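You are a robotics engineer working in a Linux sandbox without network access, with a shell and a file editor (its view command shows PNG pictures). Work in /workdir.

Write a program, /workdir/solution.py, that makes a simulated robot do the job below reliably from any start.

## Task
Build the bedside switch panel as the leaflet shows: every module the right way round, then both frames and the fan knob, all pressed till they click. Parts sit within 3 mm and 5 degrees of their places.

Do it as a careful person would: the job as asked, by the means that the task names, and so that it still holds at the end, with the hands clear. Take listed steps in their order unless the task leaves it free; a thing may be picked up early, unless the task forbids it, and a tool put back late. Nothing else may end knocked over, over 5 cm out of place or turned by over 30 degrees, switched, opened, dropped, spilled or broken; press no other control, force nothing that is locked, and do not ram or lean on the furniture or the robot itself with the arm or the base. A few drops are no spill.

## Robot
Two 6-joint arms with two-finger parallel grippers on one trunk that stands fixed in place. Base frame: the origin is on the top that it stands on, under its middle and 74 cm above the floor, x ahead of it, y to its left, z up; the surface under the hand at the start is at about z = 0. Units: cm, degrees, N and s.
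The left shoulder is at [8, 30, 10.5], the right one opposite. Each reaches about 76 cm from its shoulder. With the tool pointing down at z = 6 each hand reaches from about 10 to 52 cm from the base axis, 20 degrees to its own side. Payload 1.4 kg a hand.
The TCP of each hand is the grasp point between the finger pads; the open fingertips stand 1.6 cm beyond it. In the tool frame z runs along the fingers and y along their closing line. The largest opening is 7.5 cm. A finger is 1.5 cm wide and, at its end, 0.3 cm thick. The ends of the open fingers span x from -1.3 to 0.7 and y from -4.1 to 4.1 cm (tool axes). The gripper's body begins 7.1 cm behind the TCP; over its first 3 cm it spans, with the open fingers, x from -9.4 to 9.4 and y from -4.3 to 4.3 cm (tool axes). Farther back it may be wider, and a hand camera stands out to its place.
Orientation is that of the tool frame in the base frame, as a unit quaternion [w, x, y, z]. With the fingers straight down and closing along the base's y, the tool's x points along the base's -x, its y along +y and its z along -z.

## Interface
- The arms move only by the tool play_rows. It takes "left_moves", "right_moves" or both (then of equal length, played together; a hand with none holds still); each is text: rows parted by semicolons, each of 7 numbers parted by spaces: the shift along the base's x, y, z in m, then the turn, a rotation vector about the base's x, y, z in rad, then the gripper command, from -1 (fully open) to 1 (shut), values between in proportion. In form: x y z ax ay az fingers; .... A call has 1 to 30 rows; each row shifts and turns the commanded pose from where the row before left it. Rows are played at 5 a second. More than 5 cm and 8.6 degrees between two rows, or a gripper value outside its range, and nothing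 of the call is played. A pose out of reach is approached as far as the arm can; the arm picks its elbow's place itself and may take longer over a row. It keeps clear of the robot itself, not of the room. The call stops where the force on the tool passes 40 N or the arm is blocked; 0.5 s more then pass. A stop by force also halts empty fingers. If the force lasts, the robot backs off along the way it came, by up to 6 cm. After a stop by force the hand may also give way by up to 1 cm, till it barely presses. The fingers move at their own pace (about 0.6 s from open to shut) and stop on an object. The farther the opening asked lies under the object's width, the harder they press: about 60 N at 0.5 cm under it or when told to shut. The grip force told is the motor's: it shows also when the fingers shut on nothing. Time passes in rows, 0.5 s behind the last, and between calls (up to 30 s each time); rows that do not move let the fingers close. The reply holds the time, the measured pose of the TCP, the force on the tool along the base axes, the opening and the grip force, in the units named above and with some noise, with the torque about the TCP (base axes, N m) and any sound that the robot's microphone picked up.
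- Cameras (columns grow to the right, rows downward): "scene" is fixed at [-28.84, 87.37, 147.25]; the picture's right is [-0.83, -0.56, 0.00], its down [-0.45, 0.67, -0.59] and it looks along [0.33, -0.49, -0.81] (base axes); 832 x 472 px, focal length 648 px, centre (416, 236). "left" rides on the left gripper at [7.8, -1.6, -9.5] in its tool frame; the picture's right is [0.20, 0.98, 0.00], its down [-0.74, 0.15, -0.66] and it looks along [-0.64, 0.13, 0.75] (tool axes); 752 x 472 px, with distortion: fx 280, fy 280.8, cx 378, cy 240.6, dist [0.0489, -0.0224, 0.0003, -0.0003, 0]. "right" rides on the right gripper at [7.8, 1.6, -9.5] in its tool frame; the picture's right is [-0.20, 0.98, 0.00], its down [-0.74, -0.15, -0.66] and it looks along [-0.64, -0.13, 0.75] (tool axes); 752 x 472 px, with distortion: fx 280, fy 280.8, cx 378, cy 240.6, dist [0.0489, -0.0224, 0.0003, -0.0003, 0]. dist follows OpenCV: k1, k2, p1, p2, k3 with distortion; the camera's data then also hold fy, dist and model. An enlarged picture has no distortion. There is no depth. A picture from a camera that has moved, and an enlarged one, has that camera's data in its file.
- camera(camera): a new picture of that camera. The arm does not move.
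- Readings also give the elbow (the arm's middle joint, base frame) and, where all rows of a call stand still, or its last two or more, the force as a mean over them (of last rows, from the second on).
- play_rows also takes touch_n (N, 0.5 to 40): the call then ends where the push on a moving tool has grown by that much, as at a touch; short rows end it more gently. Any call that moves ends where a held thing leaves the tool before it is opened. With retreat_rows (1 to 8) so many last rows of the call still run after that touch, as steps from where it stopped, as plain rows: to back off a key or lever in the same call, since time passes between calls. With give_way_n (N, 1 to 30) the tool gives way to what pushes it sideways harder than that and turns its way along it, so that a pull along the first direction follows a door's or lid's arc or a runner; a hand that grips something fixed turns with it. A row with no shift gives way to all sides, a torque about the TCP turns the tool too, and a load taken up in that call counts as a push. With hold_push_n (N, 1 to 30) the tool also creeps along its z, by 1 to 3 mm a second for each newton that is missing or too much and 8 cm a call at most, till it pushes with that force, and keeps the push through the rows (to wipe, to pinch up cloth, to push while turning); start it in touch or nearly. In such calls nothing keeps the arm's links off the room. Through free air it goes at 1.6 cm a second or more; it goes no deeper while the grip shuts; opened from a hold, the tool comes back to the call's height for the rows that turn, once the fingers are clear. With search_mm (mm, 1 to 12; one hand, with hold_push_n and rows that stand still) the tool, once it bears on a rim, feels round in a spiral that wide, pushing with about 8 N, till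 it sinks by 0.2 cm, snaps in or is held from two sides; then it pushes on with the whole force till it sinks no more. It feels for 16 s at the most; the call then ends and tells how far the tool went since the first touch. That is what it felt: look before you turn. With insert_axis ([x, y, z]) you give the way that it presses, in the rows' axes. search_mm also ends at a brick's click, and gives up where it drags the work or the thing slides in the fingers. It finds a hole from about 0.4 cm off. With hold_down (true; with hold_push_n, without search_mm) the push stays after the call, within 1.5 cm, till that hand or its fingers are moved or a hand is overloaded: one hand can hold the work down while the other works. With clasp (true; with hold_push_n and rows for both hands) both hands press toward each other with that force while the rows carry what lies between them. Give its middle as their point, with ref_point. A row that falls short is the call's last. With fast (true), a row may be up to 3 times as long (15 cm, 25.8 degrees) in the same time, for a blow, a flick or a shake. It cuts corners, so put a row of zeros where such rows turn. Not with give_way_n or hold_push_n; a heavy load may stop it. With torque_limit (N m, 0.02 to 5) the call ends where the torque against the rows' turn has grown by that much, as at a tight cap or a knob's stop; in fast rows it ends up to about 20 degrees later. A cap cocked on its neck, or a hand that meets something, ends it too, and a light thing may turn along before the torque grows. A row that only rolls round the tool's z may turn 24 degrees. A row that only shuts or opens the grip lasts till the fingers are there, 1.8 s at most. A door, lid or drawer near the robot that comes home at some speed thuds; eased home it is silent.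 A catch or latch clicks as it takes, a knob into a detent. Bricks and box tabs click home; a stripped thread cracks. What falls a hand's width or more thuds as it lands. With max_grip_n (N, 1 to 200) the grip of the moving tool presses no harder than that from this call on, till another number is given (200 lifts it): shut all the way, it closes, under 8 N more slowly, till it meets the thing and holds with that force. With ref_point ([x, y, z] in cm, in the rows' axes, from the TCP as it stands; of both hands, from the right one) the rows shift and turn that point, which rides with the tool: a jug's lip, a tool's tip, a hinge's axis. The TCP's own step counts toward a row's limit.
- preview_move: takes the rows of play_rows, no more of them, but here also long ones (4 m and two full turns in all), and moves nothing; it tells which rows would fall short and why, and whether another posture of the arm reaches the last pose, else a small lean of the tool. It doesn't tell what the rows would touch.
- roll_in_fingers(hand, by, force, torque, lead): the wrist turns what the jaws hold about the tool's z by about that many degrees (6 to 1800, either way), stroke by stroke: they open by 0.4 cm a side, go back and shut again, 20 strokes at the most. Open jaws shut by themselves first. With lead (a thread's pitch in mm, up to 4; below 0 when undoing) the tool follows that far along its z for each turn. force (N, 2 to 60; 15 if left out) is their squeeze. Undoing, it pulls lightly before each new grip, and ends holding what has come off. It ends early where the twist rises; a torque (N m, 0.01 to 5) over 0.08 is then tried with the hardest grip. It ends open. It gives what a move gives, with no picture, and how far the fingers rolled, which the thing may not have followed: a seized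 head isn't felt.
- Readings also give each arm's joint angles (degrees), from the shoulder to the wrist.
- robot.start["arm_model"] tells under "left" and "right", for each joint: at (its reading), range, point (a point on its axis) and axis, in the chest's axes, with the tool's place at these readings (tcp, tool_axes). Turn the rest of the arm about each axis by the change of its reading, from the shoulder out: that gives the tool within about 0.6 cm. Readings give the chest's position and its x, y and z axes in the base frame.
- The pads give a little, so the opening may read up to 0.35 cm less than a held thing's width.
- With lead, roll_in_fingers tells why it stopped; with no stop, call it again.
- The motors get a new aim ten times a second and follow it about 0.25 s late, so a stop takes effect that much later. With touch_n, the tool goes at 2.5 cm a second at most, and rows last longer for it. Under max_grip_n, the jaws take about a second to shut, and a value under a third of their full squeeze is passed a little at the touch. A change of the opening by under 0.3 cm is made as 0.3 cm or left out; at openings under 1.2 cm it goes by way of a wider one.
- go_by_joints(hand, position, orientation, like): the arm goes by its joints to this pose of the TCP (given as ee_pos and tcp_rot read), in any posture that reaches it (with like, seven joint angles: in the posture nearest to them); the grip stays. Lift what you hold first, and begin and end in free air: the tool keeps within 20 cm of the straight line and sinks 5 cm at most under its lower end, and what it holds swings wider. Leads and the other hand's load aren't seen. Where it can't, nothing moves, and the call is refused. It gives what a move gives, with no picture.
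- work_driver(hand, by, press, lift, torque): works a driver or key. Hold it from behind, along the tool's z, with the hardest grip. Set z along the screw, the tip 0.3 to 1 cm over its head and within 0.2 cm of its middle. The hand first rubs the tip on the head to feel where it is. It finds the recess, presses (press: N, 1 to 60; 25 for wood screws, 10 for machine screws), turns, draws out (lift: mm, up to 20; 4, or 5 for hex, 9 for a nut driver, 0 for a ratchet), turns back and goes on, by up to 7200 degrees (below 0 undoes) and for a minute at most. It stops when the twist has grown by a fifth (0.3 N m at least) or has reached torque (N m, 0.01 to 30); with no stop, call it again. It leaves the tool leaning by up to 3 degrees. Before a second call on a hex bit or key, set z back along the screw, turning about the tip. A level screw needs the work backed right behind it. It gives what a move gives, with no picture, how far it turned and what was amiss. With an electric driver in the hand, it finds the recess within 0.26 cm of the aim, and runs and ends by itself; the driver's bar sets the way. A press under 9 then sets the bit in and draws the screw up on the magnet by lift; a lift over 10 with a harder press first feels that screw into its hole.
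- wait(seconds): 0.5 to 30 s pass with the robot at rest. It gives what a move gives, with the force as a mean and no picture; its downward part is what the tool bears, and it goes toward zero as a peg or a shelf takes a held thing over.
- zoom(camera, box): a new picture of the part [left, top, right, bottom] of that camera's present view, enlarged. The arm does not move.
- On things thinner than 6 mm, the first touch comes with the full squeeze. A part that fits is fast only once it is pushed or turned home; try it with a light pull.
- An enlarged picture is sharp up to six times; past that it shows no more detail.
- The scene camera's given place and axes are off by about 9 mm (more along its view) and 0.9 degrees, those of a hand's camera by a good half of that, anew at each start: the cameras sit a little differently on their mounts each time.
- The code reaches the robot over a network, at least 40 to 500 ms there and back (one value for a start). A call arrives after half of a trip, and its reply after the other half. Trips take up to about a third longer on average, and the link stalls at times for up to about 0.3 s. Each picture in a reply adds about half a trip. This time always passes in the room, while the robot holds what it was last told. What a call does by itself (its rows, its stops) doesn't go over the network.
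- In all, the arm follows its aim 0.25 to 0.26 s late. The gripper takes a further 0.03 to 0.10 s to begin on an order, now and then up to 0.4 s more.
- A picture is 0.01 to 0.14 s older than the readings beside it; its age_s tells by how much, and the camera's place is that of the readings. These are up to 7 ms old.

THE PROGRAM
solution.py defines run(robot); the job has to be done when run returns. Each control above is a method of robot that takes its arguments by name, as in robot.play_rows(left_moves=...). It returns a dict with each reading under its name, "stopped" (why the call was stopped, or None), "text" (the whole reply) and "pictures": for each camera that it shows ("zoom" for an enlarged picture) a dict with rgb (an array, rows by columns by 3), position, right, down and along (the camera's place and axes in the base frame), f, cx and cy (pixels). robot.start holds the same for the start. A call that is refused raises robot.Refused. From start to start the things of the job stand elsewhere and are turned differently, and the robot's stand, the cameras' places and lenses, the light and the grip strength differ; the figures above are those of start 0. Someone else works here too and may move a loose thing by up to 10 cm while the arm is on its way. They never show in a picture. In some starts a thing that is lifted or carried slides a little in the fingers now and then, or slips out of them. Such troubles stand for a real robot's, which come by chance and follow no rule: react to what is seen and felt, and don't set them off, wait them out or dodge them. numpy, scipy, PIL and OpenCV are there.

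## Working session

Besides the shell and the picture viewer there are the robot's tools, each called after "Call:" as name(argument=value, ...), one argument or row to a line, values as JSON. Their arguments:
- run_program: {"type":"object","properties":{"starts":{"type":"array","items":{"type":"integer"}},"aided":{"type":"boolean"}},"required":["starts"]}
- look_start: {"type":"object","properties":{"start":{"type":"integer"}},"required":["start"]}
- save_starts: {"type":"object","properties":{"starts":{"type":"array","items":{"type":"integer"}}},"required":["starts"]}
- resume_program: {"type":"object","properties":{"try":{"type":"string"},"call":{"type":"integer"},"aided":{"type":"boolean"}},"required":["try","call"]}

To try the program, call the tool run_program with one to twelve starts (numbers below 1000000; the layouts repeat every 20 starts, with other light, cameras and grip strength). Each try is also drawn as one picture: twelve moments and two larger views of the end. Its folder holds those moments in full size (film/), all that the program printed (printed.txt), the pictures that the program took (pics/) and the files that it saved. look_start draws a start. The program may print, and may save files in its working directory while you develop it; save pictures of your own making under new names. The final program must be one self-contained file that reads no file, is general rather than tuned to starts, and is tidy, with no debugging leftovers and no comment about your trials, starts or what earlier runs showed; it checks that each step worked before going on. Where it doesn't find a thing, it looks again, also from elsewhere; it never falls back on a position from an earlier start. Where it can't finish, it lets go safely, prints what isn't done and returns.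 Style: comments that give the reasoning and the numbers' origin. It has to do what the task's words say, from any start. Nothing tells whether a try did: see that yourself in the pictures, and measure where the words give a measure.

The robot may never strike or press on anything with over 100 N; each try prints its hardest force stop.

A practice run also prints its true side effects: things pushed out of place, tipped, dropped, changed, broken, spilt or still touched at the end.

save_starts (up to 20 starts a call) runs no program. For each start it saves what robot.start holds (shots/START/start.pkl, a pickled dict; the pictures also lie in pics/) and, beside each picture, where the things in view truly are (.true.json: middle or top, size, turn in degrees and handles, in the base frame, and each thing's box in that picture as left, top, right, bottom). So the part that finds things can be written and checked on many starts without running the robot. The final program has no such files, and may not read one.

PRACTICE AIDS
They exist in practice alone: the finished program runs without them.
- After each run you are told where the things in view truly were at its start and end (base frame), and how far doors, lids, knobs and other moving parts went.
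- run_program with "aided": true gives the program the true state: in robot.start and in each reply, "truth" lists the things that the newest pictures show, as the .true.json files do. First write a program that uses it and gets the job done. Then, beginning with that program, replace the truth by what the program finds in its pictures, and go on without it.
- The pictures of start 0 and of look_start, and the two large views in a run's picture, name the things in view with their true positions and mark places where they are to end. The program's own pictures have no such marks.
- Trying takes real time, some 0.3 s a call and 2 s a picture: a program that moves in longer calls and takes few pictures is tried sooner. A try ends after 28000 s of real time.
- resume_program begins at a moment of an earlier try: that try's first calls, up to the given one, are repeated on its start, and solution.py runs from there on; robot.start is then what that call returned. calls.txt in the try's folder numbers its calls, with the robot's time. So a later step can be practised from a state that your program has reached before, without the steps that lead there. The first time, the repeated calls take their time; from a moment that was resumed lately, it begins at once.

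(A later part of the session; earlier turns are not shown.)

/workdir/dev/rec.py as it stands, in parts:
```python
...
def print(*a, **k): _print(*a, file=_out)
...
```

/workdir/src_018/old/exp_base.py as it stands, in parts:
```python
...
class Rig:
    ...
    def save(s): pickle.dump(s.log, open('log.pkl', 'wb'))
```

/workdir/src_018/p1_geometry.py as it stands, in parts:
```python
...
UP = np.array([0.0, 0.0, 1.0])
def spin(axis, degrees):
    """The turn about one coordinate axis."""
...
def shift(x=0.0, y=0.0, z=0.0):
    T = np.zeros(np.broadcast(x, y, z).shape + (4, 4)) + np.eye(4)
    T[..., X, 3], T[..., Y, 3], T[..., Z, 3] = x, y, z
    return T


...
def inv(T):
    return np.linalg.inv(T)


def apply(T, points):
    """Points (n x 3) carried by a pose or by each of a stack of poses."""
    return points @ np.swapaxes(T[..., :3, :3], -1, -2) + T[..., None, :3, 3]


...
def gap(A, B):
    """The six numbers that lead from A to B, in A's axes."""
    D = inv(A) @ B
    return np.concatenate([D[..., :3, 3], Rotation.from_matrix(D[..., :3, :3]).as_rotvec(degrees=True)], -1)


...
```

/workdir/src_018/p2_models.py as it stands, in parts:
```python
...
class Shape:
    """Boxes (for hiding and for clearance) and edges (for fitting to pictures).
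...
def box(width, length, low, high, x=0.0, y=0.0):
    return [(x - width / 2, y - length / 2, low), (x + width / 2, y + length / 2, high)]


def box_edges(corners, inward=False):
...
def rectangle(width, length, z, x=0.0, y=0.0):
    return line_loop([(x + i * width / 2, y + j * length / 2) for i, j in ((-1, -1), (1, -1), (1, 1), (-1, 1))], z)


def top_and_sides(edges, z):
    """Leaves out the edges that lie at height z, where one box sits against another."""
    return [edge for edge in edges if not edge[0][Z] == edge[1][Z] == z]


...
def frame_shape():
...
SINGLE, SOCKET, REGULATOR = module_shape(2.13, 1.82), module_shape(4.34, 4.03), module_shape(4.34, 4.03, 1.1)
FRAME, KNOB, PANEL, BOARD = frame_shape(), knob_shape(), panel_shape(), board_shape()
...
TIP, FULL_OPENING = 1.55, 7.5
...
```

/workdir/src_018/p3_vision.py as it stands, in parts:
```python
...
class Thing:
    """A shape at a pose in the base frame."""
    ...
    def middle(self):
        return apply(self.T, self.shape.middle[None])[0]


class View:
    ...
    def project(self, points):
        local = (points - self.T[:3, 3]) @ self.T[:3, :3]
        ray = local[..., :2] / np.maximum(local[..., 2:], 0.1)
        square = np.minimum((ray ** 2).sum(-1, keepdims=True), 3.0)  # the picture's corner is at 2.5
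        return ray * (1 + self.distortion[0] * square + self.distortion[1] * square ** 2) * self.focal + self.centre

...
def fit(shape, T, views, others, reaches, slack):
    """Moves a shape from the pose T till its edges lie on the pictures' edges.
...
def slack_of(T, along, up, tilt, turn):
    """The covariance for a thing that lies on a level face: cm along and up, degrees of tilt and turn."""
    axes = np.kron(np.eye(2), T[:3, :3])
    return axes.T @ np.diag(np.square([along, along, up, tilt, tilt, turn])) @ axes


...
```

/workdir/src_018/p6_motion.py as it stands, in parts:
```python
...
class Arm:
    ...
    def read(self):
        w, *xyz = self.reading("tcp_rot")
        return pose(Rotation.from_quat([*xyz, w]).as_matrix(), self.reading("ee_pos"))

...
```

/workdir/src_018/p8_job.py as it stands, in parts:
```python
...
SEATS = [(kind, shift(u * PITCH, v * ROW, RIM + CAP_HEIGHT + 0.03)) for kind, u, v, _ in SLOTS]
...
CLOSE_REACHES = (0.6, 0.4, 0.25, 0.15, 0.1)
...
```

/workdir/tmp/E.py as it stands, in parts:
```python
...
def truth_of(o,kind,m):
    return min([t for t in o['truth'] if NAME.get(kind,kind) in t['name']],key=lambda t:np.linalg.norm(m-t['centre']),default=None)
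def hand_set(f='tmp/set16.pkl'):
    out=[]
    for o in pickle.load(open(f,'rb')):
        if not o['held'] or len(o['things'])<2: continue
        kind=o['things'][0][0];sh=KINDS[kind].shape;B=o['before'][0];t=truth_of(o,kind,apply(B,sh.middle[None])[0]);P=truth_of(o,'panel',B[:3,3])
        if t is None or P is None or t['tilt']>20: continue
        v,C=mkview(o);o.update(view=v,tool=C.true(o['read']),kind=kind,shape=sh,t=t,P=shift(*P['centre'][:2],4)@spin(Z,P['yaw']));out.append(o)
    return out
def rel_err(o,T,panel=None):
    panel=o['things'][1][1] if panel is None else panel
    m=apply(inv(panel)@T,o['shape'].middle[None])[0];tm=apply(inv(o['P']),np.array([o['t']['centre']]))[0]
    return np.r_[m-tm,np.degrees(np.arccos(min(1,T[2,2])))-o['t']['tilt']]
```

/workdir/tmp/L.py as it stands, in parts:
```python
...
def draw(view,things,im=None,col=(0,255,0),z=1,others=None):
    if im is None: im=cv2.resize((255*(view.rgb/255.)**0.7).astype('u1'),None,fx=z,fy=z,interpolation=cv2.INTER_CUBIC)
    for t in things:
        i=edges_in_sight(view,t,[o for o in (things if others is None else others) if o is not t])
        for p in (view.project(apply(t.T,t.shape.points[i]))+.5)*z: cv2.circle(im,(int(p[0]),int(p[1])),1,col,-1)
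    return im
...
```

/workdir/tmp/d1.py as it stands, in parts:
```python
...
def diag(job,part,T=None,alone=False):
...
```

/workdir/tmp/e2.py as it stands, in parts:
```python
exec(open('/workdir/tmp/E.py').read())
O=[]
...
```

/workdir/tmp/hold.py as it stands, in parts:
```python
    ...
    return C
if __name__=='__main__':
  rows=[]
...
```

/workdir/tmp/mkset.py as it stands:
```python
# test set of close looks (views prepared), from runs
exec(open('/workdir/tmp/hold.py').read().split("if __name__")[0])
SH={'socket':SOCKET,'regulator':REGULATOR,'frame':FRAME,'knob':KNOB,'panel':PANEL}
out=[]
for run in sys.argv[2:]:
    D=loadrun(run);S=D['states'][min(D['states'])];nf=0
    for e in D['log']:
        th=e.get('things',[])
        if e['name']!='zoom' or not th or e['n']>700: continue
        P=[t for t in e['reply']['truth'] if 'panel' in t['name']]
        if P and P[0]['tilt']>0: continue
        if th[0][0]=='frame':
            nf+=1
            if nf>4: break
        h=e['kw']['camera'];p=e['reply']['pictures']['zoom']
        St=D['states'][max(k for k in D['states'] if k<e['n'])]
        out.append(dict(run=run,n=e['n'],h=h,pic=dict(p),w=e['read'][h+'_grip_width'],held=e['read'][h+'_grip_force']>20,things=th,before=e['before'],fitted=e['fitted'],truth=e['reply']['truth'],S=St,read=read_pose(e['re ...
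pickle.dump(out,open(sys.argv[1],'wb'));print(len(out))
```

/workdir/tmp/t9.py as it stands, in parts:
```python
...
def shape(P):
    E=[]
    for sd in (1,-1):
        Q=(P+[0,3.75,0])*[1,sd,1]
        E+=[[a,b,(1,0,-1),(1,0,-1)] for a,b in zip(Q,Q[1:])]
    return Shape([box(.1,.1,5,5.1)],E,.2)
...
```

```bash
cd /workdir && export OMP_NUM_THREADS=1 && cat tmp/hold.py | head -30; sed -i 's/ or e\[.n.\]>700//' tmp/mkset.py && python3 tmp/mkset.py tmp/set18.pkl $(cd runs; ls -d 018_*) && cat > tmp/h1.py <<'EOF'
exec(open('/workdir/tmp/E.py').read())
O=hand_set('tmp/set18.pkl');print(len(O))
def err(o,T,panel=None):
    "error in axes: tool x (levelled), tool y, up; and along the sight"
    panel=o['things'][1][1] if panel is None else panel
    e=panel[:3,:3]@rel_err(o,T,panel)[:3];y=o['tool'][:3,1];x=np.cross(y,-UP)
    s=apply(T,o['shape'].middle[None])[0]-o['view'].T[:3,3];s/=np.linalg.norm(s)
    lat=e-s*e[2]/s[2]
    return np.r_[e@x,e@y,e[2],lat@x,lat@y]
def lean(o): 
    T=o['tool'];return np.degrees(np.arctan2(-T[2,0],-T[2,2]))
def group(o): return {SINGLE:'single',KNOB:'knob',FRAME:'frame'}.get(o['shape'],'double')
def report(name,Ts,Ps=None):
    E=np.array([err(o,T,P) for o,T,P in zip(O,Ts,Ps or [None]*len(O))])
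    for g in ('single','double','frame','knob'):
        m=np.array([group(o)==g for o in O])
        print(name,g,m.sum(),'mean',E[m].mean(0),'sd',E[m].std(0),'n>.15',(abs(E[m][:,:2]).max(1)>0.15).sum())
    return E
if __name__=='__main__':
    E=report('old',[o['things'][0][1] for o in O])
    for lo,hi in ((-50,-22),(-22,-5),(-5,12),(12,50)):
        m=np.array([group(o)=='single' and lo<=lean(o)<hi for o in O]);print(lo,hi,m.sum(),E[m].mean(0),E[m].std(0))
    for o,e in zip(O,E):
        if group(o)=='knob': print(o['run'][9:],o['n'],o['h'][0],'%.0f'%lean(o),e,'hold y %.2f'%(inv(o['tool'])@o['things'][0][1])[1,3])
EOF
python3 tmp/h1.py
```

```text
exec(open('/workdir/tmp/L.py').read())
import re
def cals(S):
    C={}
    for h in SIDE:
        start,told,seat,errors,*_=S['cal'][h];c=Calibration(h,start,told);c.finger_seat=seat;c.set_errors(e12(errors));C[h]=c
    return C
if __name__=='__main__':
  rows=[]
  for run in sys.argv[1:]:
    D=pickle.load(open(f'/workdir/runs/{run}/log.pkl','rb'));L={e['n']:e for e in D['log']}
    st=[re.match(r'STEP #(\d+) t(\d+) (\w+) \((\w+)\) (\w+) (IN|via) (\S+) (\S+)',l) for l in open(f'/workdir/runs/{run}/dev.txt') if l.startswith('STEP #')]
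    for m,nx in zip(st,[int(m[1]) for m in st[1:]]+[max(L)]):
        if m[6]!='IN' or m[3]=='frame': continue
        h=m[5];C=cals(D['states'][int(m[1])])[h]
        for n in range(int(m[1])+1,nx+1):
            e=L[n];th=e.get('things',[])
            if len(th)==2 and th[1][0]=='panel' and e['name']=='zoom':
                T=e['view']@inv(C.seat);G=inv(th[0][1])@T
                tips=apply(G,np.array([(0.58,0,1.5),(-0.6,0,1.5)]))
                F=max([L[k]['reply'][h+'_wrist_force'][2] for k in range(n,min(n+22,nx)) if L[k]['name']=='play_rows'],default=0)
                rows.append((tips[:,2].min(),run[9:],m[1],m[3],h[0],m[8],tips[:,0].mean(),np.degrees(np.arctan2(G[0,2],-G[2,2])),F));break
  for r in sorted(rows)[:45]: print('%.2f %s #%s %s %s lean %s x %.2f  %.1f  F%.0f'%r)
  print(np.percentile([r[0] for r in rows],[5,25,50,75,95,100]),np.percentile([r[6] for r in rows],[0,5,50,95,100]))
705
167
old single 98 mean [-0.04 -0.01 -0.06 -0.01 -0.01] sd [0.09 0.09 0.09 0.08 0.08] n>.15 12
old double 23 mean [-0.01  0.01  0.01 -0.01  0.01] sd [0.05 0.04 0.05 0.07 0.05] n>.15 0
old frame 22 mean [-0.02  0.02 -0.07  0.04  0.02] sd [0.06 0.04 0.03 0.07 0.04] n>.15 1
old knob 24 mean [-0.06 -0.02 -0.24  0.09 -0.02] sd [0.07 0.04 0.06 0.06 0.04] n>.15 2
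-50 -22 12 [ 0.09 -0.14 -0.17  0.08 -0.12] [0.13 0.15 0.19 0.13 0.16]
-22 -5 4 [-0.04  0.01 -0.06 -0.01 -0.  ] [0.06 0.02 0.04 0.07 0.02]
-5 12 75 [-0.05  0.01 -0.05 -0.02  0.01] [0.06 0.05 0.04 0.06 0.05]
12 50 7 [-0.04  0.02  0.01 -0.05  0.02] [0.04 0.04 0.05 0.09 0.04]
0 488 l -5 [-0.02  0.01 -0.22  0.13 -0.02] hold y 0.04
0 497 l -6 [-0.04  0.05 -0.25  0.12  0.01] hold y 0.02
0 508 l -7 [-0.05  0.04 -0.27  0.12  0.01] hold y 0.09
1 409 r -4 [-0.1  -0.03 -0.26  0.06 -0.  ] hold y 0.05
1 418 r -6 [-0.07 -0.09 -0.28  0.09 -0.06] hold y 0.02
1 429 r -6 [-0.07 -0.11 -0.19  0.04 -0.09] hold y 0.07
1 439 r -5 [ 0.09 -0.03 -0.26  0.24  0.  ] hold y 0.04
1 448 r -5 [-0.   -0.01 -0.18  0.11  0.01] hold y 0.03
13 377 r -9 [ 0.05 -0.   -0.19  0.13  0.03] hold y 0.06
15 385 r 0 [-0.12  0.05 -0.25  0.06  0.11] hold y 0.00
17 414 r -5 [-0.02 -0.05 -0.18  0.09 -0.03] hold y -0.03
19 518 r 11 [-0.21 -0.06 -0.31  0.12 -0.  ] hold y -0.04
19 528 r 10 [-0.24 -0.04 -0.32  0.11  0.02] hold y -0.01
2 417 r -10 [ 0.   -0.04 -0.13  0.06 -0.02] hold y 0.03
3 397 r -5 [-0.04 -0.06 -0.28  0.12 -0.  ] hold y -0.02
5 346 r -10 [-0.15 -0.07 -0.25 -0.04 -0.02] hold y -0.14
7 395 r -10 [-0.1  -0.03 -0.15 -0.03 -0.02] hold y -0.03
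7 405 r -11 [-0.09 -0.04 -0.1  -0.05 -0.03] hold y -0.01
9 434 l 0 [-0.01 -0.01 -0.25  0.15 -0.05] hold y -0.01
9 443 l -1 [-0.01 -0.02 -0.22  0.13 -0.05] hold y -0.03
9 451 l -1 [-0.08 -0.01 -0.3   0.11 -0.05] hold y -0.02
9 461 l -2 [-0.09 -0.04 -0.28  0.09 -0.08] hold y -0.06
9 470 l -2 [-0.09  0.   -0.33  0.11 -0.04] hold y -0.02
9 491 l 1 [-0.03  0.03 -0.22  0.12 -0.  ] hold y -0.05
```

```bash
cd /workdir && export OMP_NUM_THREADS=1 && cat > tmp/h2.py <<'EOF'
exec(open('/workdir/tmp/E.py').read())
O=[o for o in hand_set('tmp/set18.pkl') if o['kind']=='knob']
print(O[0]['t'])
ims=[]
for o in [O[i] for i in (0,3,9,11,14,18)]:
    v=o['view'];T=o['things'][0][1]
    im=draw(v,[Thing(KNOB,T)],z=2)
    c=(v.project(apply(T,np.array([[0,0,-2.0]])))[0]*2).astype(int)
    x0,y0=max(0,c[0]-260),max(0,c[1]-260)
    ims.append(cv2.copyMakeBorder(im,0,600,0,600,0)[y0:y0+560,x0:x0+520])
Image.fromarray(np.vstack([np.hstack(ims[:3]),np.hstack(ims[3:])])).save('tmp/a.png')
EOF
python3 tmp/h2.py
```

```text
{'name': 'fan knob', 'centre': [36.8, 4.3, 11.3], 'size': [2.8, 2.8, 1.8], 'yaw': -97.0, 'tilt': 1, 'foot_top_z': [10.4, 12.2]}
```

View /workdir/tmp/a.png

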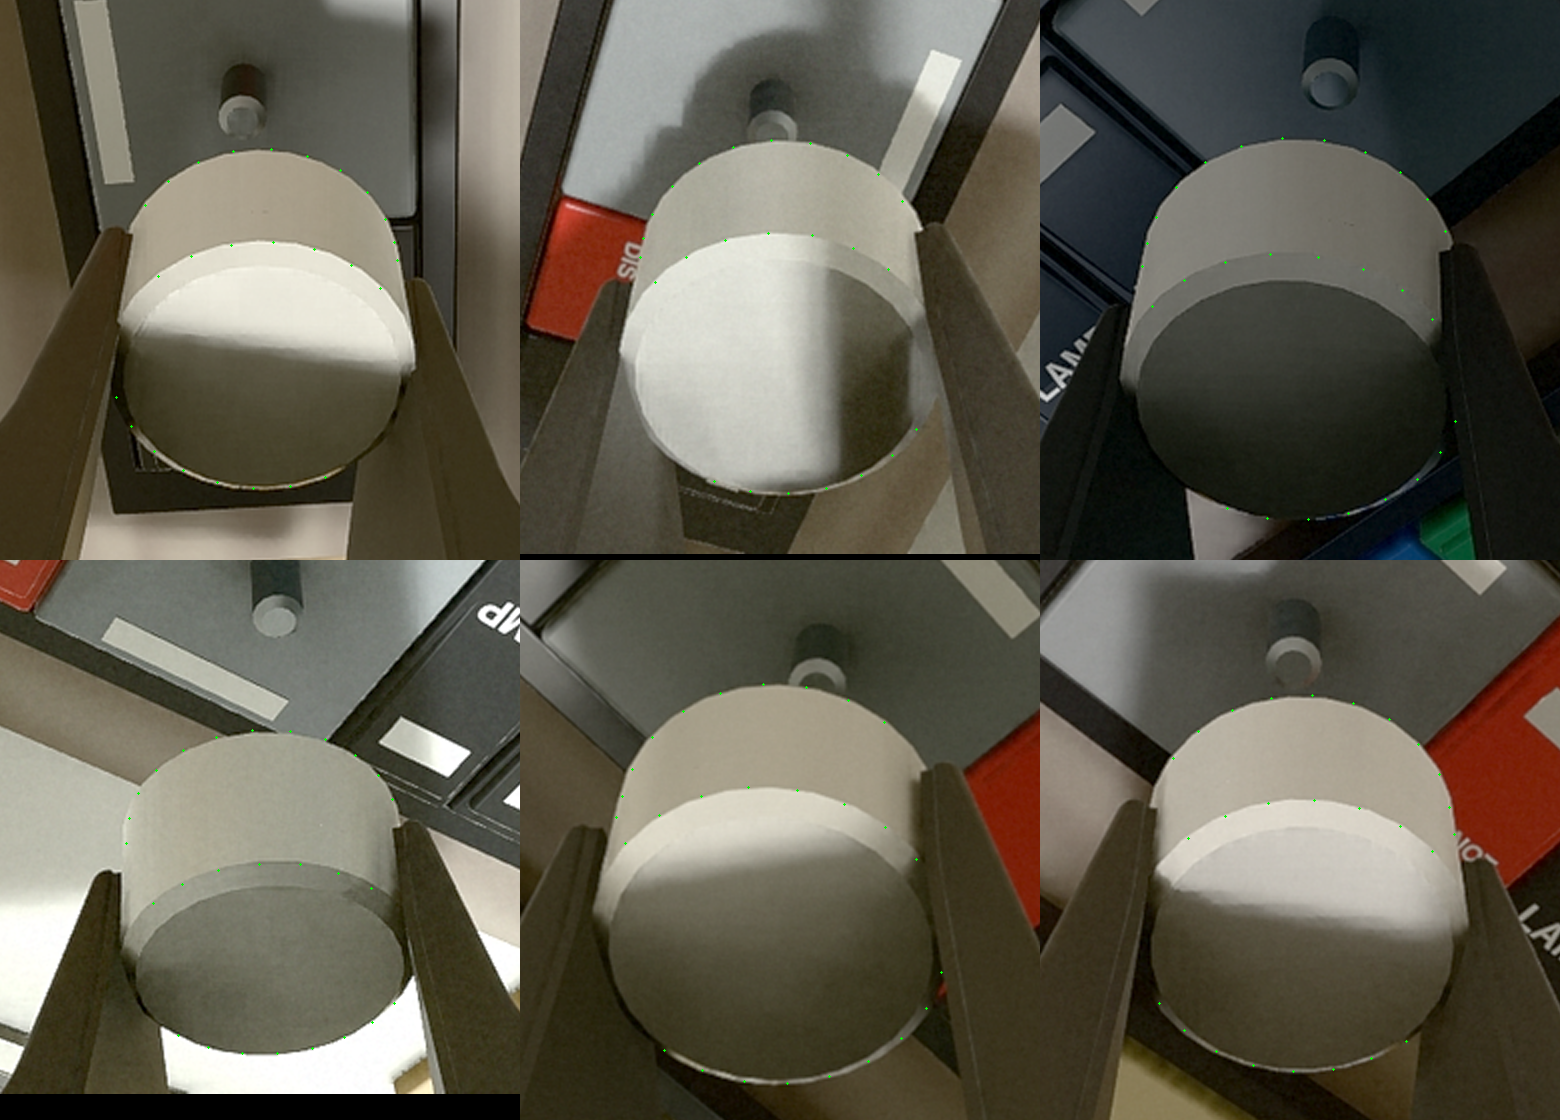

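```bash
cd /workdir && export OMP_NUM_THREADS=1 && cat > tmp/h3.py <<'EOF'
exec(open('/workdir/tmp/h1.py').read().split("if __name__")[0])
O=[o for o in O if o['kind']=='knob']
def turned(profile,count=24):
    "edges of a body of revolution; profile: (radius, z) from the top down"
    ring=spin(Z,np.arange(count)*360/count)[:,:3,X];pr=np.array([(0,profile[0][1]),*profile,(0,profile[-1][1])]);rims=[];sides=[]
    nor=np.diff(pr,axis=0)[:,::-1]*[-1,1]
    for before,here,after in zip(np.roll(ring,1,0),ring,np.roll(ring,-1,0)):
        for (r,z),n1,n2 in zip(profile,nor,nor[1:]):
            m=(here+after)/2
            rims.append([r*here+z*UP,r*after+z*UP,n1[0]*m+n1[1]*UP,n2[0]*m+n2[1]*UP])
        (r,a),(_,b)=profile[-2:]
        sides.append([r*here+a*UP,r*here+b*UP,before+here,here+after])
    return rims,sides
def knob(c,R=1.4,H=1.8,count=32):
    rims,sides=turned([(R-c,0),(R,-c),(R,-H)],count);return Shape(KNOB.boxes*[.85,.85,1],rims,0.35,sides)
def tried(o,shape,x=0,z=0,lean=0,slide=.25,tip=.6,ys=0.1,mask=False,centre=True,other=0.4):
    import copy
    v=copy.copy(o['view'])
    if not mask: v.clear=np.pad(np.ones(np.subtract(v.rgb.shape[:2],6),np.uint8),3)
    hold=inv(o['tool'])@o['before'][0]
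    if centre: hold[1,3]=0
    hold=shift(x,0,TIP+z)@spin(Y,lean)@shift(z=-TIP)@hold
    axes=np.kron(np.eye(2),hold[:3,:3]);slack=axes.T@np.diag(np.square([slide,ys,slide,other,tip,other]))@axes
    return fit(shape,o['tool']@hold,[v],[],CLOSE_REACHES,slack)
if __name__=='__main__':
  for c in (0.12,0.15,0.18):
    for mask in (True,False):
        F=[tried(o,knob(c),mask=mask,tip=1.5) for o in O];E=np.array([err(o,f.T) for o,f in zip(O,F)])
        print(c,mask,'score %.2f n %.0f'%(np.mean([f.score for f in F]),np.mean([f.count for f in F])),E.mean(0),E.std(0))
  for R,H in ((1.38,1.8),(1.42,1.8),(1.4,1.75),(1.4,1.85)):
        F=[tried(o,knob(.15,R,H),tip=1.5) for o in O];E=np.array([err(o,f.T) for o,f in zip(O,F)])
        print(R,H,'score %.2f n %.0f'%(np.mean([f.score for f in F]),np.mean([f.count for f in F])),E.mean(0),E.std(0))
EOF
python3 tmp/h3.py
```

```text
167
0.12 True score 0.72 n 56 [ 0.   -0.02 -0.04  0.03 -0.02] [0.06 0.04 0.05 0.06 0.04]
0.12 False score 0.72 n 87 [-0.02 -0.03 -0.07  0.03 -0.02] [0.06 0.04 0.04 0.06 0.04]
0.15 True score 0.73 n 57 [ 0.03 -0.02  0.03  0.02 -0.02] [0.06 0.04 0.04 0.06 0.04]
0.15 False score 0.73 n 87 [ 0.02 -0.02  0.01  0.02 -0.02] [0.06 0.04 0.04 0.06 0.04]
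0.18 True score 0.73 n 57 [ 0.06 -0.02  0.1   0.   -0.02] [0.06 0.04 0.04 0.06 0.04]
0.18 False score 0.72 n 87 [ 0.06 -0.02  0.1   0.   -0.02] [0.06 0.04 0.04 0.06 0.04]
1.38 1.8 score 0.73 n 87 [ 0.1  -0.02  0.14  0.02 -0.02] [0.06 0.04 0.05 0.06 0.04]
1.42 1.8 score 0.72 n 87 [-0.06 -0.03 -0.11  0.01 -0.02] [0.06 0.04 0.04 0.06 0.04]
1.4 1.75 score 0.72 n 87 [ 0.05 -0.02  0.05  0.02 -0.02] [0.06 0.04 0.04 0.06 0.04]
1.4 1.85 score 0.73 n 87 [-0.01 -0.02 -0.02  0.01 -0.02] [0.06 0.04 0.04 0.06 0.04]
```

```bash
cd /workdir && export OMP_NUM_THREADS=1 && cat > tmp/h2.py <<'EOF'
exec(open('/workdir/tmp/h1.py').read().split("if __name__")[0])
S=[o for o in O if group(o)=='single']
sel=[o for o in S if o['kind']=='blank'][1:2]+[o for o in S if o['kind']=='privacy'][2:3]+[o for o in S if o['kind']=='lamp' and lean(o)<-25][2:4]
ims=[]
for o in sel:
    v=o['view'];T=o['things'][0][1];print(o['run'],o['n'],o['kind'],lean(o),err(o,T))
    im=draw(v,[Thing(o['shape'],T)],z=2)
    c=(v.project(apply(T,np.array([[0,0,-1.2]])))[0]*2).astype(int)
    x0,y0=max(0,c[0]-400),max(0,c[1]-280)
    ims.append(cv2.copyMakeBorder(im,0,900,0,900,0)[y0:y0+560,x0:x0+800])
Image.fromarray(np.vstack([np.hstack(ims[:2]),np.hstack(ims[2:])])).save('tmp/a.png')
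EOF
python3 tmp/h2.py
```

```text
167
018_start1 231 blank 5.692388697342172 [-0.05 -0.11 -0.   -0.05 -0.11]
018_start12 147 privacy -34.115633845333576 [ 0.13 -0.15 -0.24  0.14 -0.12]
018_start12 193 lamp -35.11077871474523 [-0.2  -0.36 -0.22 -0.2  -0.32]
018_start12 202 lamp -41.59263298598425 [-0.06 -0.39 -0.18 -0.07 -0.37]
```

View /workdir/tmp/a.png

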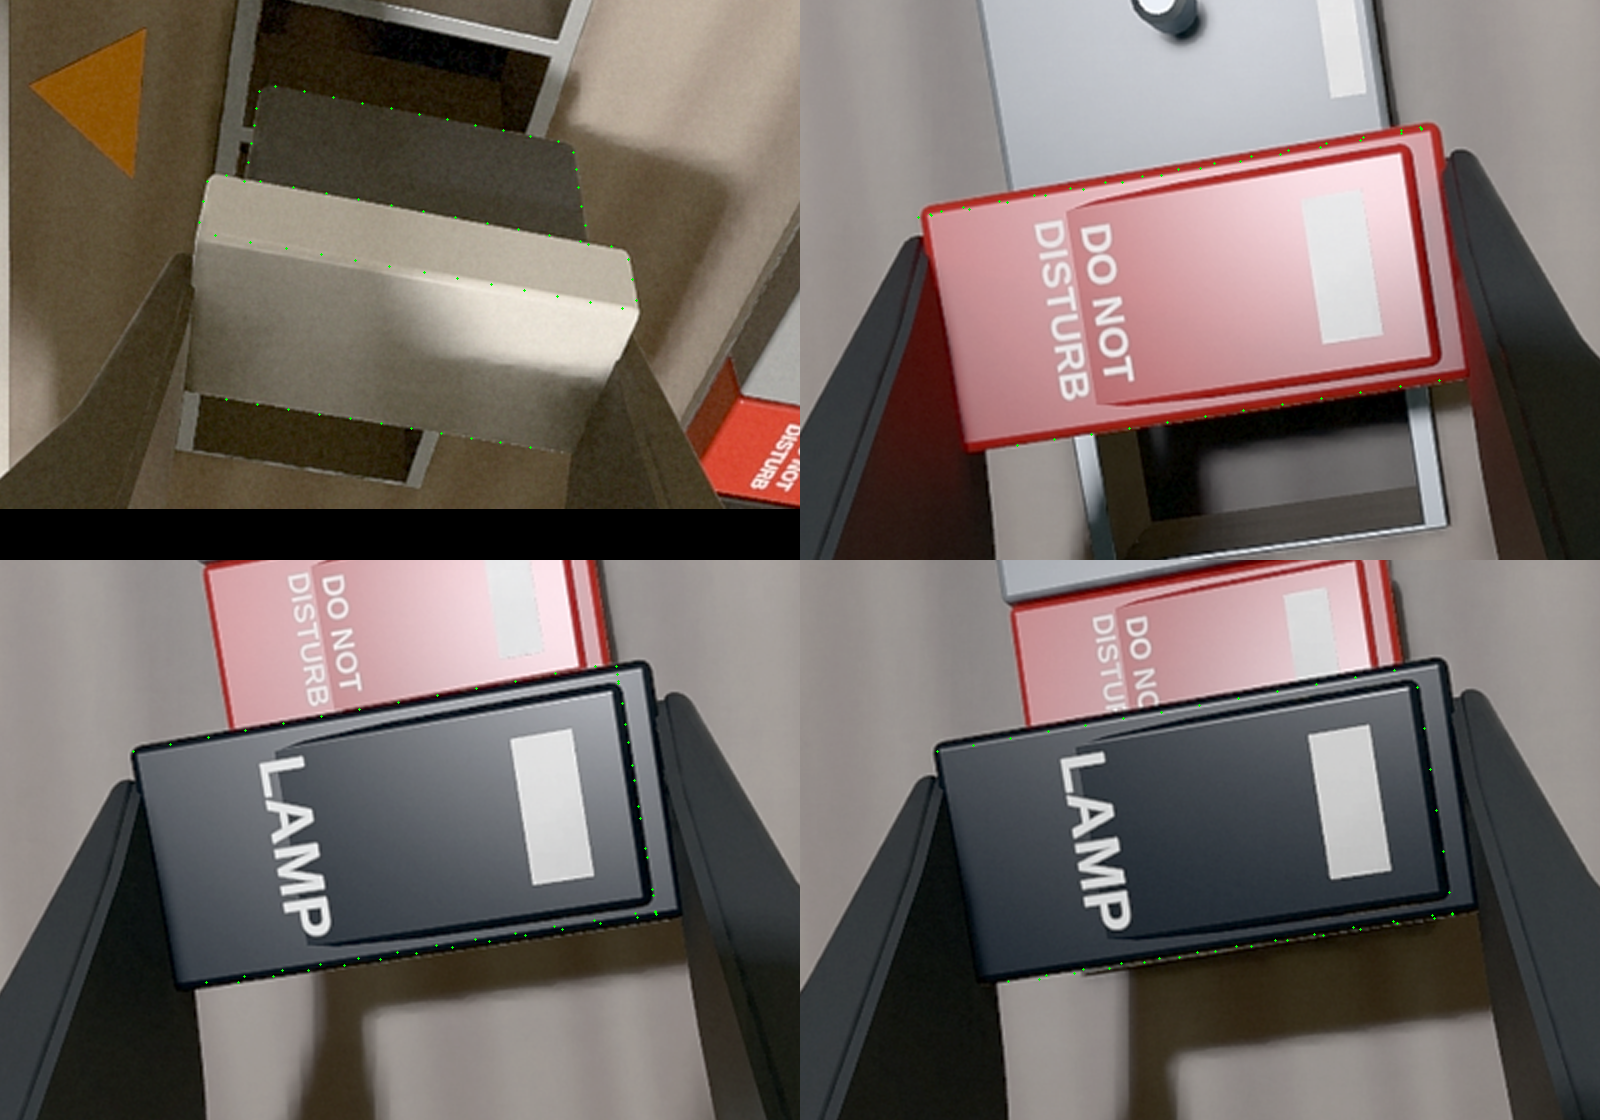

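```bash
cd /workdir && export OMP_NUM_THREADS=1 && cat > tmp/h4.py <<'EOF'
exec(open('/workdir/tmp/h1.py').read().split("if __name__")[0])
A=O;exec(open('/workdir/tmp/h3.py').read().split("if __name__")[0].split('\n',2)[2]);O=A
K=knob(.15)
def best(o,shape=None,**k):
    sh=shape or (K if o['kind']=='knob' else o['shape'])
    op=[(0,tried(o,sh,**k))]
    if op[0][1].score<.8:
        k2={a:b for a,b in k.items() if a not in('slide','tip')}
        op+=[(3,tried(o,sh,x,z,0,.3,1.5,**k2)) for x,z in ((0.6, 0), (-0.6, 0), (0, 0.6), (0, -0.6))]
        op+=[(6,tried(o,sh,0,0,l,.4,4,**k2)) for l in (0,-10,10)]
    return max(op,key=lambda p:p[1].evidence-p[0])[1]
def rep(name,F):
    E=np.array([err(o,f.T) for o,f in zip(O,F)]);print(name)
    for g,lo,hi in (('single',-22,50),('single',-60,-22),('double',-60,60),('frame',-60,60),('knob',-60,60)):
        m=np.array([group(o)==g and lo<=lean(o)<hi for o in O]);hy=np.array([(inv(o['tool'])@apply(f.T,[[0,0,-.5]])[0].__array__().tolist().__add__([1]))[1] for o,f in zip(O,F)])
        if m.any(): print('  ',g,m.sum(),'sc %.2f'%np.mean([f.score for f,k in zip(F,m) if k]),E[m].mean(0)[:3],E[m].std(0)[:3],'n>.15',(abs(E[m][:,:2]).max(1)>0.15).sum(),'hold y %.2f %.2f'%(hy[m].mean(),hy[m].std()))
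    return E
if __name__=='__main__':
    rep('mask',[best(o,mask=True) for o in O])
    rep('nomask',[best(o) for o in O])
    rep('nomask y.04',[best(o,ys=.04) for o in O])
    rep('nomask y.01',[best(o,ys=.01) for o in O])
EOF
python3 tmp/h4.py
```

```text
167Traceback (most recent call last):
  File "/workdir/tmp/h4.py", line 2, in <module>
    A=O;exec(open('/workdir/tmp/h3.py').read().split("if __name__")[0].split('\n',2)[2]);O=A
             ~~~~~~~~~~~~~~~~~~~~~~~~~~~~~~~~~~~~~~~~~~~~~~~~~~~~~~~~~~~~~~~~~~~~~~~^^^
IndexError: list index out of range
```

```bash
cd /workdir && export OMP_NUM_THREADS=1 && sed -i '2s/.*/exec(open("tmp\/h3.py").read().split("\\nif __name__")[0].split("\\n",2)[2])/' tmp/h4.py && python3 tmp/h4.py
```

```text
167
mask
   single 86 sc 0.79 [-0.05  0.01 -0.04] [0.06 0.05 0.05] n>.15 4 hold y -0.05 0.09
   single 12 sc 0.84 [ 0.1  -0.12 -0.14] [0.11 0.13 0.2 ] n>.15 8 hold y -0.01 0.04
   double 23 sc 0.81 [-0.01  0.01  0.01] [0.05 0.04 0.05] n>.15 0 hold y -0.02 0.10
   frame 22 sc 0.84 [-0.02  0.02 -0.07] [0.06 0.04 0.03] n>.15 1 hold y -0.05 0.10
   knob 24 sc 0.73 [ 0.03 -0.02  0.02] [0.06 0.04 0.04] n>.15 1 hold y 0.00 0.05
nomask
   single 86 sc 0.79 [-0.06  0.01 -0.05] [0.06 0.05 0.05] n>.15 5 hold y -0.05 0.09
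   single 12 sc 0.83 [ 0.07 -0.1  -0.27] [0.14 0.04 0.07] n>.15 3 hold y 0.01 0.08
   double 23 sc 0.78 [-0.02  0.   -0.02] [0.05 0.04 0.07] n>.15 0 hold y -0.03 0.10
   frame 22 sc 0.84 [-0.02  0.02 -0.08] [0.06 0.03 0.03] n>.15 1 hold y -0.05 0.10
   knob 24 sc 0.73 [ 0.02 -0.02  0.01] [0.06 0.04 0.04] n>.15 1 hold y 0.00 0.05
nomask y.04
   single 86 sc 0.78 [-0.06  0.01 -0.06] [0.06 0.05 0.05] n>.15 6 hold y -0.05 0.08
   single 12 sc 0.83 [ 0.09 -0.11 -0.29] [0.13 0.09 0.13] n>.15 5 hold y -0.00 0.05
   double 23 sc 0.78 [-0.02  0.   -0.02] [0.05 0.04 0.07] n>.15 0 hold y -0.02 0.09
   frame 22 sc 0.84 [-0.02  0.02 -0.08] [0.06 0.04 0.03] n>.15 1 hold y -0.05 0.09
   knob 24 sc 0.73 [ 0.02 -0.02  0.  ] [0.06 0.04 0.04] n>.15 0 hold y 0.00 0.05
nomask y.01
   single 86 sc 0.73 [-0.09  0.04 -0.11] [0.11 0.09 0.16] n>.15 32 hold y -0.01 0.02
   single 12 sc 0.81 [ 0.05 -0.1  -0.3 ] [0.13 0.11 0.22] n>.15 7 hold y 0.00 0.01
   double 23 sc 0.71 [-0.05  0.03 -0.07] [0.08 0.07 0.13] n>.15 2 hold y -0.00 0.02
   frame 22 sc 0.79 [-0.03  0.06 -0.14] [0.08 0.09 0.18] n>.15 4 hold y -0.02 0.04
   knob 24 sc 0.71 [-0.   -0.02 -0.02] [0.06 0.05 0.09] n>.15 1 hold y 0.00 0.02
```

```bash
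cd /workdir && export OMP_NUM_THREADS=1 && cat > tmp/h5.py <<'EOF'
exec(open('/workdir/tmp/h4.py').read().split("\nif __name__")[0])
O=[o for o in O if group(o)=='single' and lean(o)>-22]
F=[best(o) for o in O];E=np.array([err(o,f.T) for o,f in zip(O,F)])
for k in ('lamp','privacy','service','charger','blank'):
    m=np.array([o['kind']==k for o in O]);print(k,m.sum(),E[m].mean(0),E[m].std(0),[o['t']['size'] for o in O if o['kind']==k][0])
for r in sorted({o['run'] for o in O}):
    m=np.array([o['run']==r for o in O]);print(r,m.sum(),E[m].mean(0)[:3],E[m].std(0)[:3])
def ms(w=2.13,l=4.47,h=1.04,bw=1.82,bl=3.75,H=3.24,top=0):
    cap, body = box(w, l, -h, -top), box(bw, bl, -H, -h)
    return Shape([cap,body],box_edges(cap) + top_and_sides(box_edges(body), -h),.35)
for k in (dict(),dict(w=2.09),dict(w=2.17),dict(l=4.43),dict(l=4.51),dict(h=1.0),dict(h=1.08),dict(bw=1.78),dict(bw=1.86),dict(bl=3.71),dict(bl=3.79),dict(H=3.2),dict(H=3.28),dict(top=.03),dict(top=-.03)):
    sh=ms(**k);F=[tried(o,sh) for o in O];E=np.array([err(o,f.T) for o,f in zip(O,F)])
    print(k,'%.3f'%np.mean([f.score for f in F]),np.median(E,0)[:3].round(3),E.std(0)[:3].round(3))
EOF
python3 tmp/h5.py
```

```text
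167
lamp 46 [-0.07  0.02 -0.05 -0.03  0.02] [0.06 0.04 0.05 0.07 0.04] [2.2, 4.5, 3.3]
privacy 8 [-0.03  0.02 -0.04  0.    0.02] [0.05 0.04 0.03 0.06 0.04] [2.2, 4.5, 3.3]
service 10 [-0.08  0.03 -0.06 -0.03  0.03] [0.04 0.03 0.04 0.07 0.04] [2.2, 4.5, 3.3]
charger 11 [-0.04 -0.01 -0.05 -0.01 -0.01] [0.04 0.06 0.04 0.05 0.06] [2.2, 4.5, 3.3]
blank 11 [-0.03 -0.02 -0.03 -0.   -0.03] [0.04 0.05 0.04 0.05 0.05] [2.2, 4.5, 3.3]
018_start0 8 [-0.1  -0.03 -0.07] [0.03 0.03 0.03]
018_start1 8 [-0.04 -0.   -0.05] [0.04 0.05 0.05]
018_start12 4 [-0.06  0.02 -0.  ] [0.04 0.02 0.03]
018_start13 8 [-0.1   0.04 -0.04] [0.03 0.04 0.05]
018_start15 6 [-0.02  0.   -0.05] [0.07 0.06 0.04]
018_start17 8 [-0.05 -0.   -0.06] [0.05 0.03 0.05]
018_start19 9 [-0.08  0.   -0.04] [0.08 0.03 0.05]
018_start2 8 [-0.06 -0.01 -0.05] [0.05 0.04 0.05]
018_start3 5 [-0.06  0.01 -0.08] [0.05 0.03 0.04]
018_start5 6 [-0.07  0.   -0.04] [0.06 0.06 0.04]
018_start7 8 [-0.02  0.02 -0.05] [0.03 0.03 0.04]
018_start9 8 [-0.02  0.06 -0.07] [0.04 0.05 0.03]
{} 0.786 [-0.06  0.01 -0.05] [0.06 0.05 0.05]
{'w': 2.09} 0.784 [-0.04  0.01 -0.01] [0.06 0.05 0.04]
{'w': 2.17} 0.780 [-0.08  0.01 -0.09] [0.06 0.04 0.05]
{'l': 4.43} 0.782 [-0.03  0.01 -0.01] [0.06 0.05 0.04]
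{'l': 4.51} 0.782 [-0.08  0.01 -0.09] [0.06 0.05 0.05]
{'h': 1.0} 0.777 [-0.05  0.01 -0.04] [0.06 0.05 0.04]
{'h': 1.08} 0.788 [-0.07  0.01 -0.07] [0.06 0.05 0.05]
{'bw': 1.78} 0.791 [-0.04  0.01 -0.04] [0.06 0.05 0.05]
{'bw': 1.86} 0.782 [-0.08  0.01 -0.06] [0.06 0.05 0.05]
{'bl': 3.71} 0.778 [-0.04  0.01 -0.03] [0.06 0.05 0.05]
{'bl': 3.79} 0.786 [-0.07  0.01 -0.07] [0.06 0.05 0.04]
{'H': 3.2} 0.788 [-0.04  0.01 -0.04] [0.06 0.05 0.05]
{'H': 3.28} 0.781 [-0.07  0.01 -0.06] [0.06 0.05 0.05]
{'top': 0.03} 0.782 [-0.04  0.01 -0.01] [0.06 0.05 0.05]
{'top': -0.03} 0.785 [-0.08  0.01 -0.1 ] [0.06 0.05 0.05]
```

```bash
cd /workdir && export OMP_NUM_THREADS=1 && cat > tmp/h5.py <<'EOF'
exec(open('/workdir/tmp/h4.py').read().split("\nif __name__")[0])
A=O
def ms(w=2.13,l=4.47,h=1.04,bw=1.82,bl=3.75,H=3.24,top=0,shaft=0):
    cap, body = box(w, l, -h, -top), box(bw, bl, -H, -h)
    return Shape([cap,body]+[box(.6,.6,0,1.1)]*shaft,box_edges(cap) + top_and_sides(box_edges(body), -h),.35)
def go(name,O,sh):
    F=[tried(o,sh) for o in O];E=np.array([err(o,f.T) for o,f in zip(O,F)])
    print(name,'%.3f'%np.mean([f.score for f in F]),np.median(E,0)[:3].round(3),E.std(0)[:3].round(3))
for k in (dict(),dict(bw=1.78,H=3.21),dict(w=2.11,bw=1.78,H=3.21,h=1.06),dict(w=2.11,l=4.46,bw=1.77,H=3.2,h=1.06),dict(w=2.12,l=4.45,bw=1.78,H=3.21,h=1.06)):
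    go(k,[o for o in A if group(o)=='single' and lean(o)>-22],ms(**k))
    k=dict(k);k['w']=k.get('w',2.13)+2.21;k['bw']=k.get('bw',1.82)+2.21
    go('  dbl',[o for o in A if group(o)=='double'],ms(**k))
    k['w']+=.03;k['bw']+=.03
    go('  dbl+.03',[o for o in A if group(o)=='double'],ms(**k))
for FRAME_OUTER,FRAME_INNER,FRAME_HEIGHT in (((15.6, 5.8), (13.47, 4.71), 0.93),((15.6, 5.76), (13.47, 4.71), 0.93),((15.6, 5.8), (13.47, 4.67), 0.93),((15.56, 5.76), (13.47, 4.7), 0.9),((15.6, 5.8), (13.4, 4.71), 0.93),((15.6, 5.8), (13.47, 4.71), 0.89)):
    go((FRAME_OUTER,FRAME_INNER,FRAME_HEIGHT),[o for o in A if group(o)=='frame'],frame_shape())
EOF
python3 tmp/h5.py
```

```text
167
{} 0.786 [-0.06  0.01 -0.05] [0.06 0.05 0.05]
  dbl 0.779 [-0.02 -0.01 -0.01] [0.05 0.04 0.05]
  dbl+.03 0.780 [-0.04 -0.01 -0.04] [0.05 0.04 0.06]
{'bw': 1.78, 'H': 3.21} 0.791 [-0.03  0.01 -0.04] [0.06 0.05 0.05]
  dbl 0.775 [0.02 0.01 0.03] [0.04 0.04 0.05]
  dbl+.03 0.782 [-0.01 -0.   -0.01] [0.04 0.04 0.06]
{'w': 2.11, 'bw': 1.78, 'H': 3.21, 'h': 1.06} 0.792 [-0.03  0.01 -0.02] [0.06 0.05 0.04]
  dbl 0.776 [0.02 0.01 0.03] [0.05 0.04 0.05]
  dbl+.03 0.782 [-0. -0. -0.] [0.05 0.04 0.05]
{'w': 2.11, 'l': 4.46, 'bw': 1.77, 'H': 3.2, 'h': 1.06} 0.792 [-0.01  0.01 -0.01] [0.06 0.05 0.04]
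  dbl 0.777 [0.04 0.01 0.05] [0.05 0.04 0.05]
  dbl+.03 0.783 [0.01 0.   0.01] [0.05 0.04 0.05]
{'w': 2.12, 'l': 4.45, 'bw': 1.78, 'H': 3.21, 'h': 1.06} 0.794 [-0.02  0.01 -0.01] [0.06 0.05 0.04]
  dbl 0.782 [0.03 0.   0.04] [0.04 0.04 0.05]
  dbl+.03 0.785 [-0.   -0.    0.01] [0.05 0.04 0.06]
((15.6, 5.8), (13.47, 4.71), 0.93) 0.841 [-0.01  0.03 -0.07] [0.06 0.04 0.03]
((15.6, 5.76), (13.47, 4.71), 0.93) 0.834 [-0.    0.03 -0.04] [0.06 0.04 0.03]
((15.6, 5.8), (13.47, 4.67), 0.93) 0.845 [-0.01  0.03 -0.05] [0.06 0.04 0.03]
((15.56, 5.76), (13.47, 4.7), 0.9) 0.833 [ 0.01  0.03 -0.04] [0.06 0.04 0.03]
((15.6, 5.8), (13.4, 4.71), 0.93) 0.829 [-0.    0.03 -0.07] [0.09 0.04 0.04]
((15.6, 5.8), (13.47, 4.71), 0.89) 0.839 [-0.02  0.03 -0.08] [0.07 0.04 0.04]
```

```bash
cd /workdir && export OMP_NUM_THREADS=1 && cat > tmp/h6.py <<'EOF'
exec(open('/workdir/tmp/h4.py').read().split("\nif __name__")[0])
O=[o for o in O if o['kind']=='knob']
rims,sides=turned([(0.2,1.1),(0.3,1.0),(0.3,0)],16);SH=Shape([box(.4,.4,0,1.1)],rims,0.12,sides)
cap=box(4.36,4.45,-1.06,0);REG=Shape([cap],[e for e in box_edges(cap) if e[0][2]==e[1][2]==0]+rectangle(2.65,.42,0,0,1.9),.35)
ims=[]
for o in O:
    P=o['things'][1][1];T=P@SEATS[0][1];k=Thing(KNOB,o['things'][0][1]);v=o['view']
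    a=fit(SH,T,[v],[k],(.25,.15,.1,.1),slack_of(T,.1,.01,.1,.1));b=fit(REG,T,[v],[k],(.25,.15,.1),slack_of(T,.1,.01,.1,.5))
    t=truth_of(o,'regulator',T[:3,3]);tm=apply(inv(o['P']),np.array([t['centre']]))[0]
    print(o['run'][9:],o['n'],'shaft %.2f %d'%(a.score,a.count),gap(T,a.T)[:2],'cap %.2f %d'%(b.score,b.count),gap(T,b.T)[:2],'truth',tm[:2]-[0,4.3],t['tilt'])
    im=draw(v,[Thing(SH,a.T),Thing(REG,b.T)],z=2,others=[k]);c=(v.project(apply(T,np.array([[0,0,.5]])))[0]*2).astype(int)
    im=cv2.copyMakeBorder(im,300,300,300,300,0);ims.append(im[c[1]+170:c[1]+430,c[0]+170:c[0]+430])
Image.fromarray(np.vstack([np.hstack(ims[i:i+6]) for i in (0,6,12,18)])).save('tmp/a.png')
EOF
python3 tmp/h6.py
```

```text
167
0 488 shaft 0.65 56 [-0.01  0.02] cap 0.83 56 [ 0.1 -0. ] truth [-0.    0.01] 0
0 497 shaft 0.70 56 [-0.03  0.02] cap 0.85 58 [ 0.07 -0.  ] truth [-0.    0.01] 0
0 508 shaft 0.68 56 [-0.02  0.01] cap 0.87 56 [-0.02 -0.01] truth [-0.    0.01] 0
1 409 shaft 0.59 54 [0.02 0.  ] cap 0.86 52 [ 0.03 -0.01] truth [ 0. -0.] 0
1 418 shaft 0.72 56 [0.01 0.  ] cap 0.89 53 [ 0.03 -0.01] truth [ 0. -0.] 0
1 429 shaft 0.70 56 [0.02 0.  ] cap 0.89 52 [ 0.03 -0.01] truth [ 0. -0.] 0
1 439 shaft 0.45 38 [ 0.01 -0.  ] cap 0.89 47 [ 0.01 -0.01] truth [ 0.1 -0. ] 0
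1 448 shaft 0.71 56 [0.01 0.01] cap 0.89 53 [ 0.03 -0.01] truth [ 0.1 -0. ] 0
13 377 shaft 0.51 46 [0.01 0.01] cap 0.93 35 [0.   0.02] truth [0.07 0.04] 0
15 385 shaft 0.73 56 [-0.   -0.01] cap 0.79 58 [ 0.05 -0.04] truth [-0.05  0.  ] 0
17 414 shaft 0.73 54 [-0.01  0.01] cap 0.88 51 [ 0.02 -0.  ] truth [0.02 0.  ] 0
19 518 shaft 0.78 56 [-0.    0.02] cap 0.88 67 [-0.02  0.03] truth [0.   0.01] 0
19 528 shaft 0.75 55 [-0.    0.02] cap 0.89 68 [-0.02  0.02] truth [0.   0.01] 0
2 417 shaft 0.32 18 [ 0.01 -0.01] cap 0.89 45 [ 0.06 -0.01] truth [-0.    0.04] 0
3 397 shaft 0.70 47 [ 0.03 -0.01] cap 0.76 54 [ 0.05 -0.03] truth [0.02 0.  ] 0
5 346 shaft 0.78 52 [-0.04 -0.  ] cap 0.73 53 [-0.01  0.01] truth [0.08 0.04] 0
7 395 shaft 0.33 31 [-0.04 -0.05] cap 0.86 46 [ 0.03 -0.  ] truth [-0.03  0.  ] 0
7 405 shaft 0.41 40 [-0.04 -0.  ] cap 0.88 47 [ 0.02 -0.01] truth [-0.03  0.  ] 0
9 434 shaft 0.59 56 [ 0.03 -0.01] cap 0.81 56 [ 0.05 -0.04] truth [0. 0.] 0
9 443 shaft 0.66 56 [ 0.02 -0.  ] cap 0.82 56 [ 0.05 -0.03] truth [0. 0.] 0
9 451 shaft 0.60 56 [ 0.01 -0.01] cap 0.81 57 [ 0.03 -0.04] truth [0. 0.] 0
9 461 shaft 0.70 56 [ 0.01 -0.01] cap 0.81 56 [ 0.04 -0.03] truth [0. 0.] 0
9 470 shaft 0.65 56 [ 0.01 -0.  ] cap 0.82 56 [ 0.04 -0.03] truth [0. 0.] 0
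9 491 shaft 0.64 56 [ 0.03 -0.01] cap 0.81 56 [ 0.05 -0.03] truth [0. 0.] 0
```

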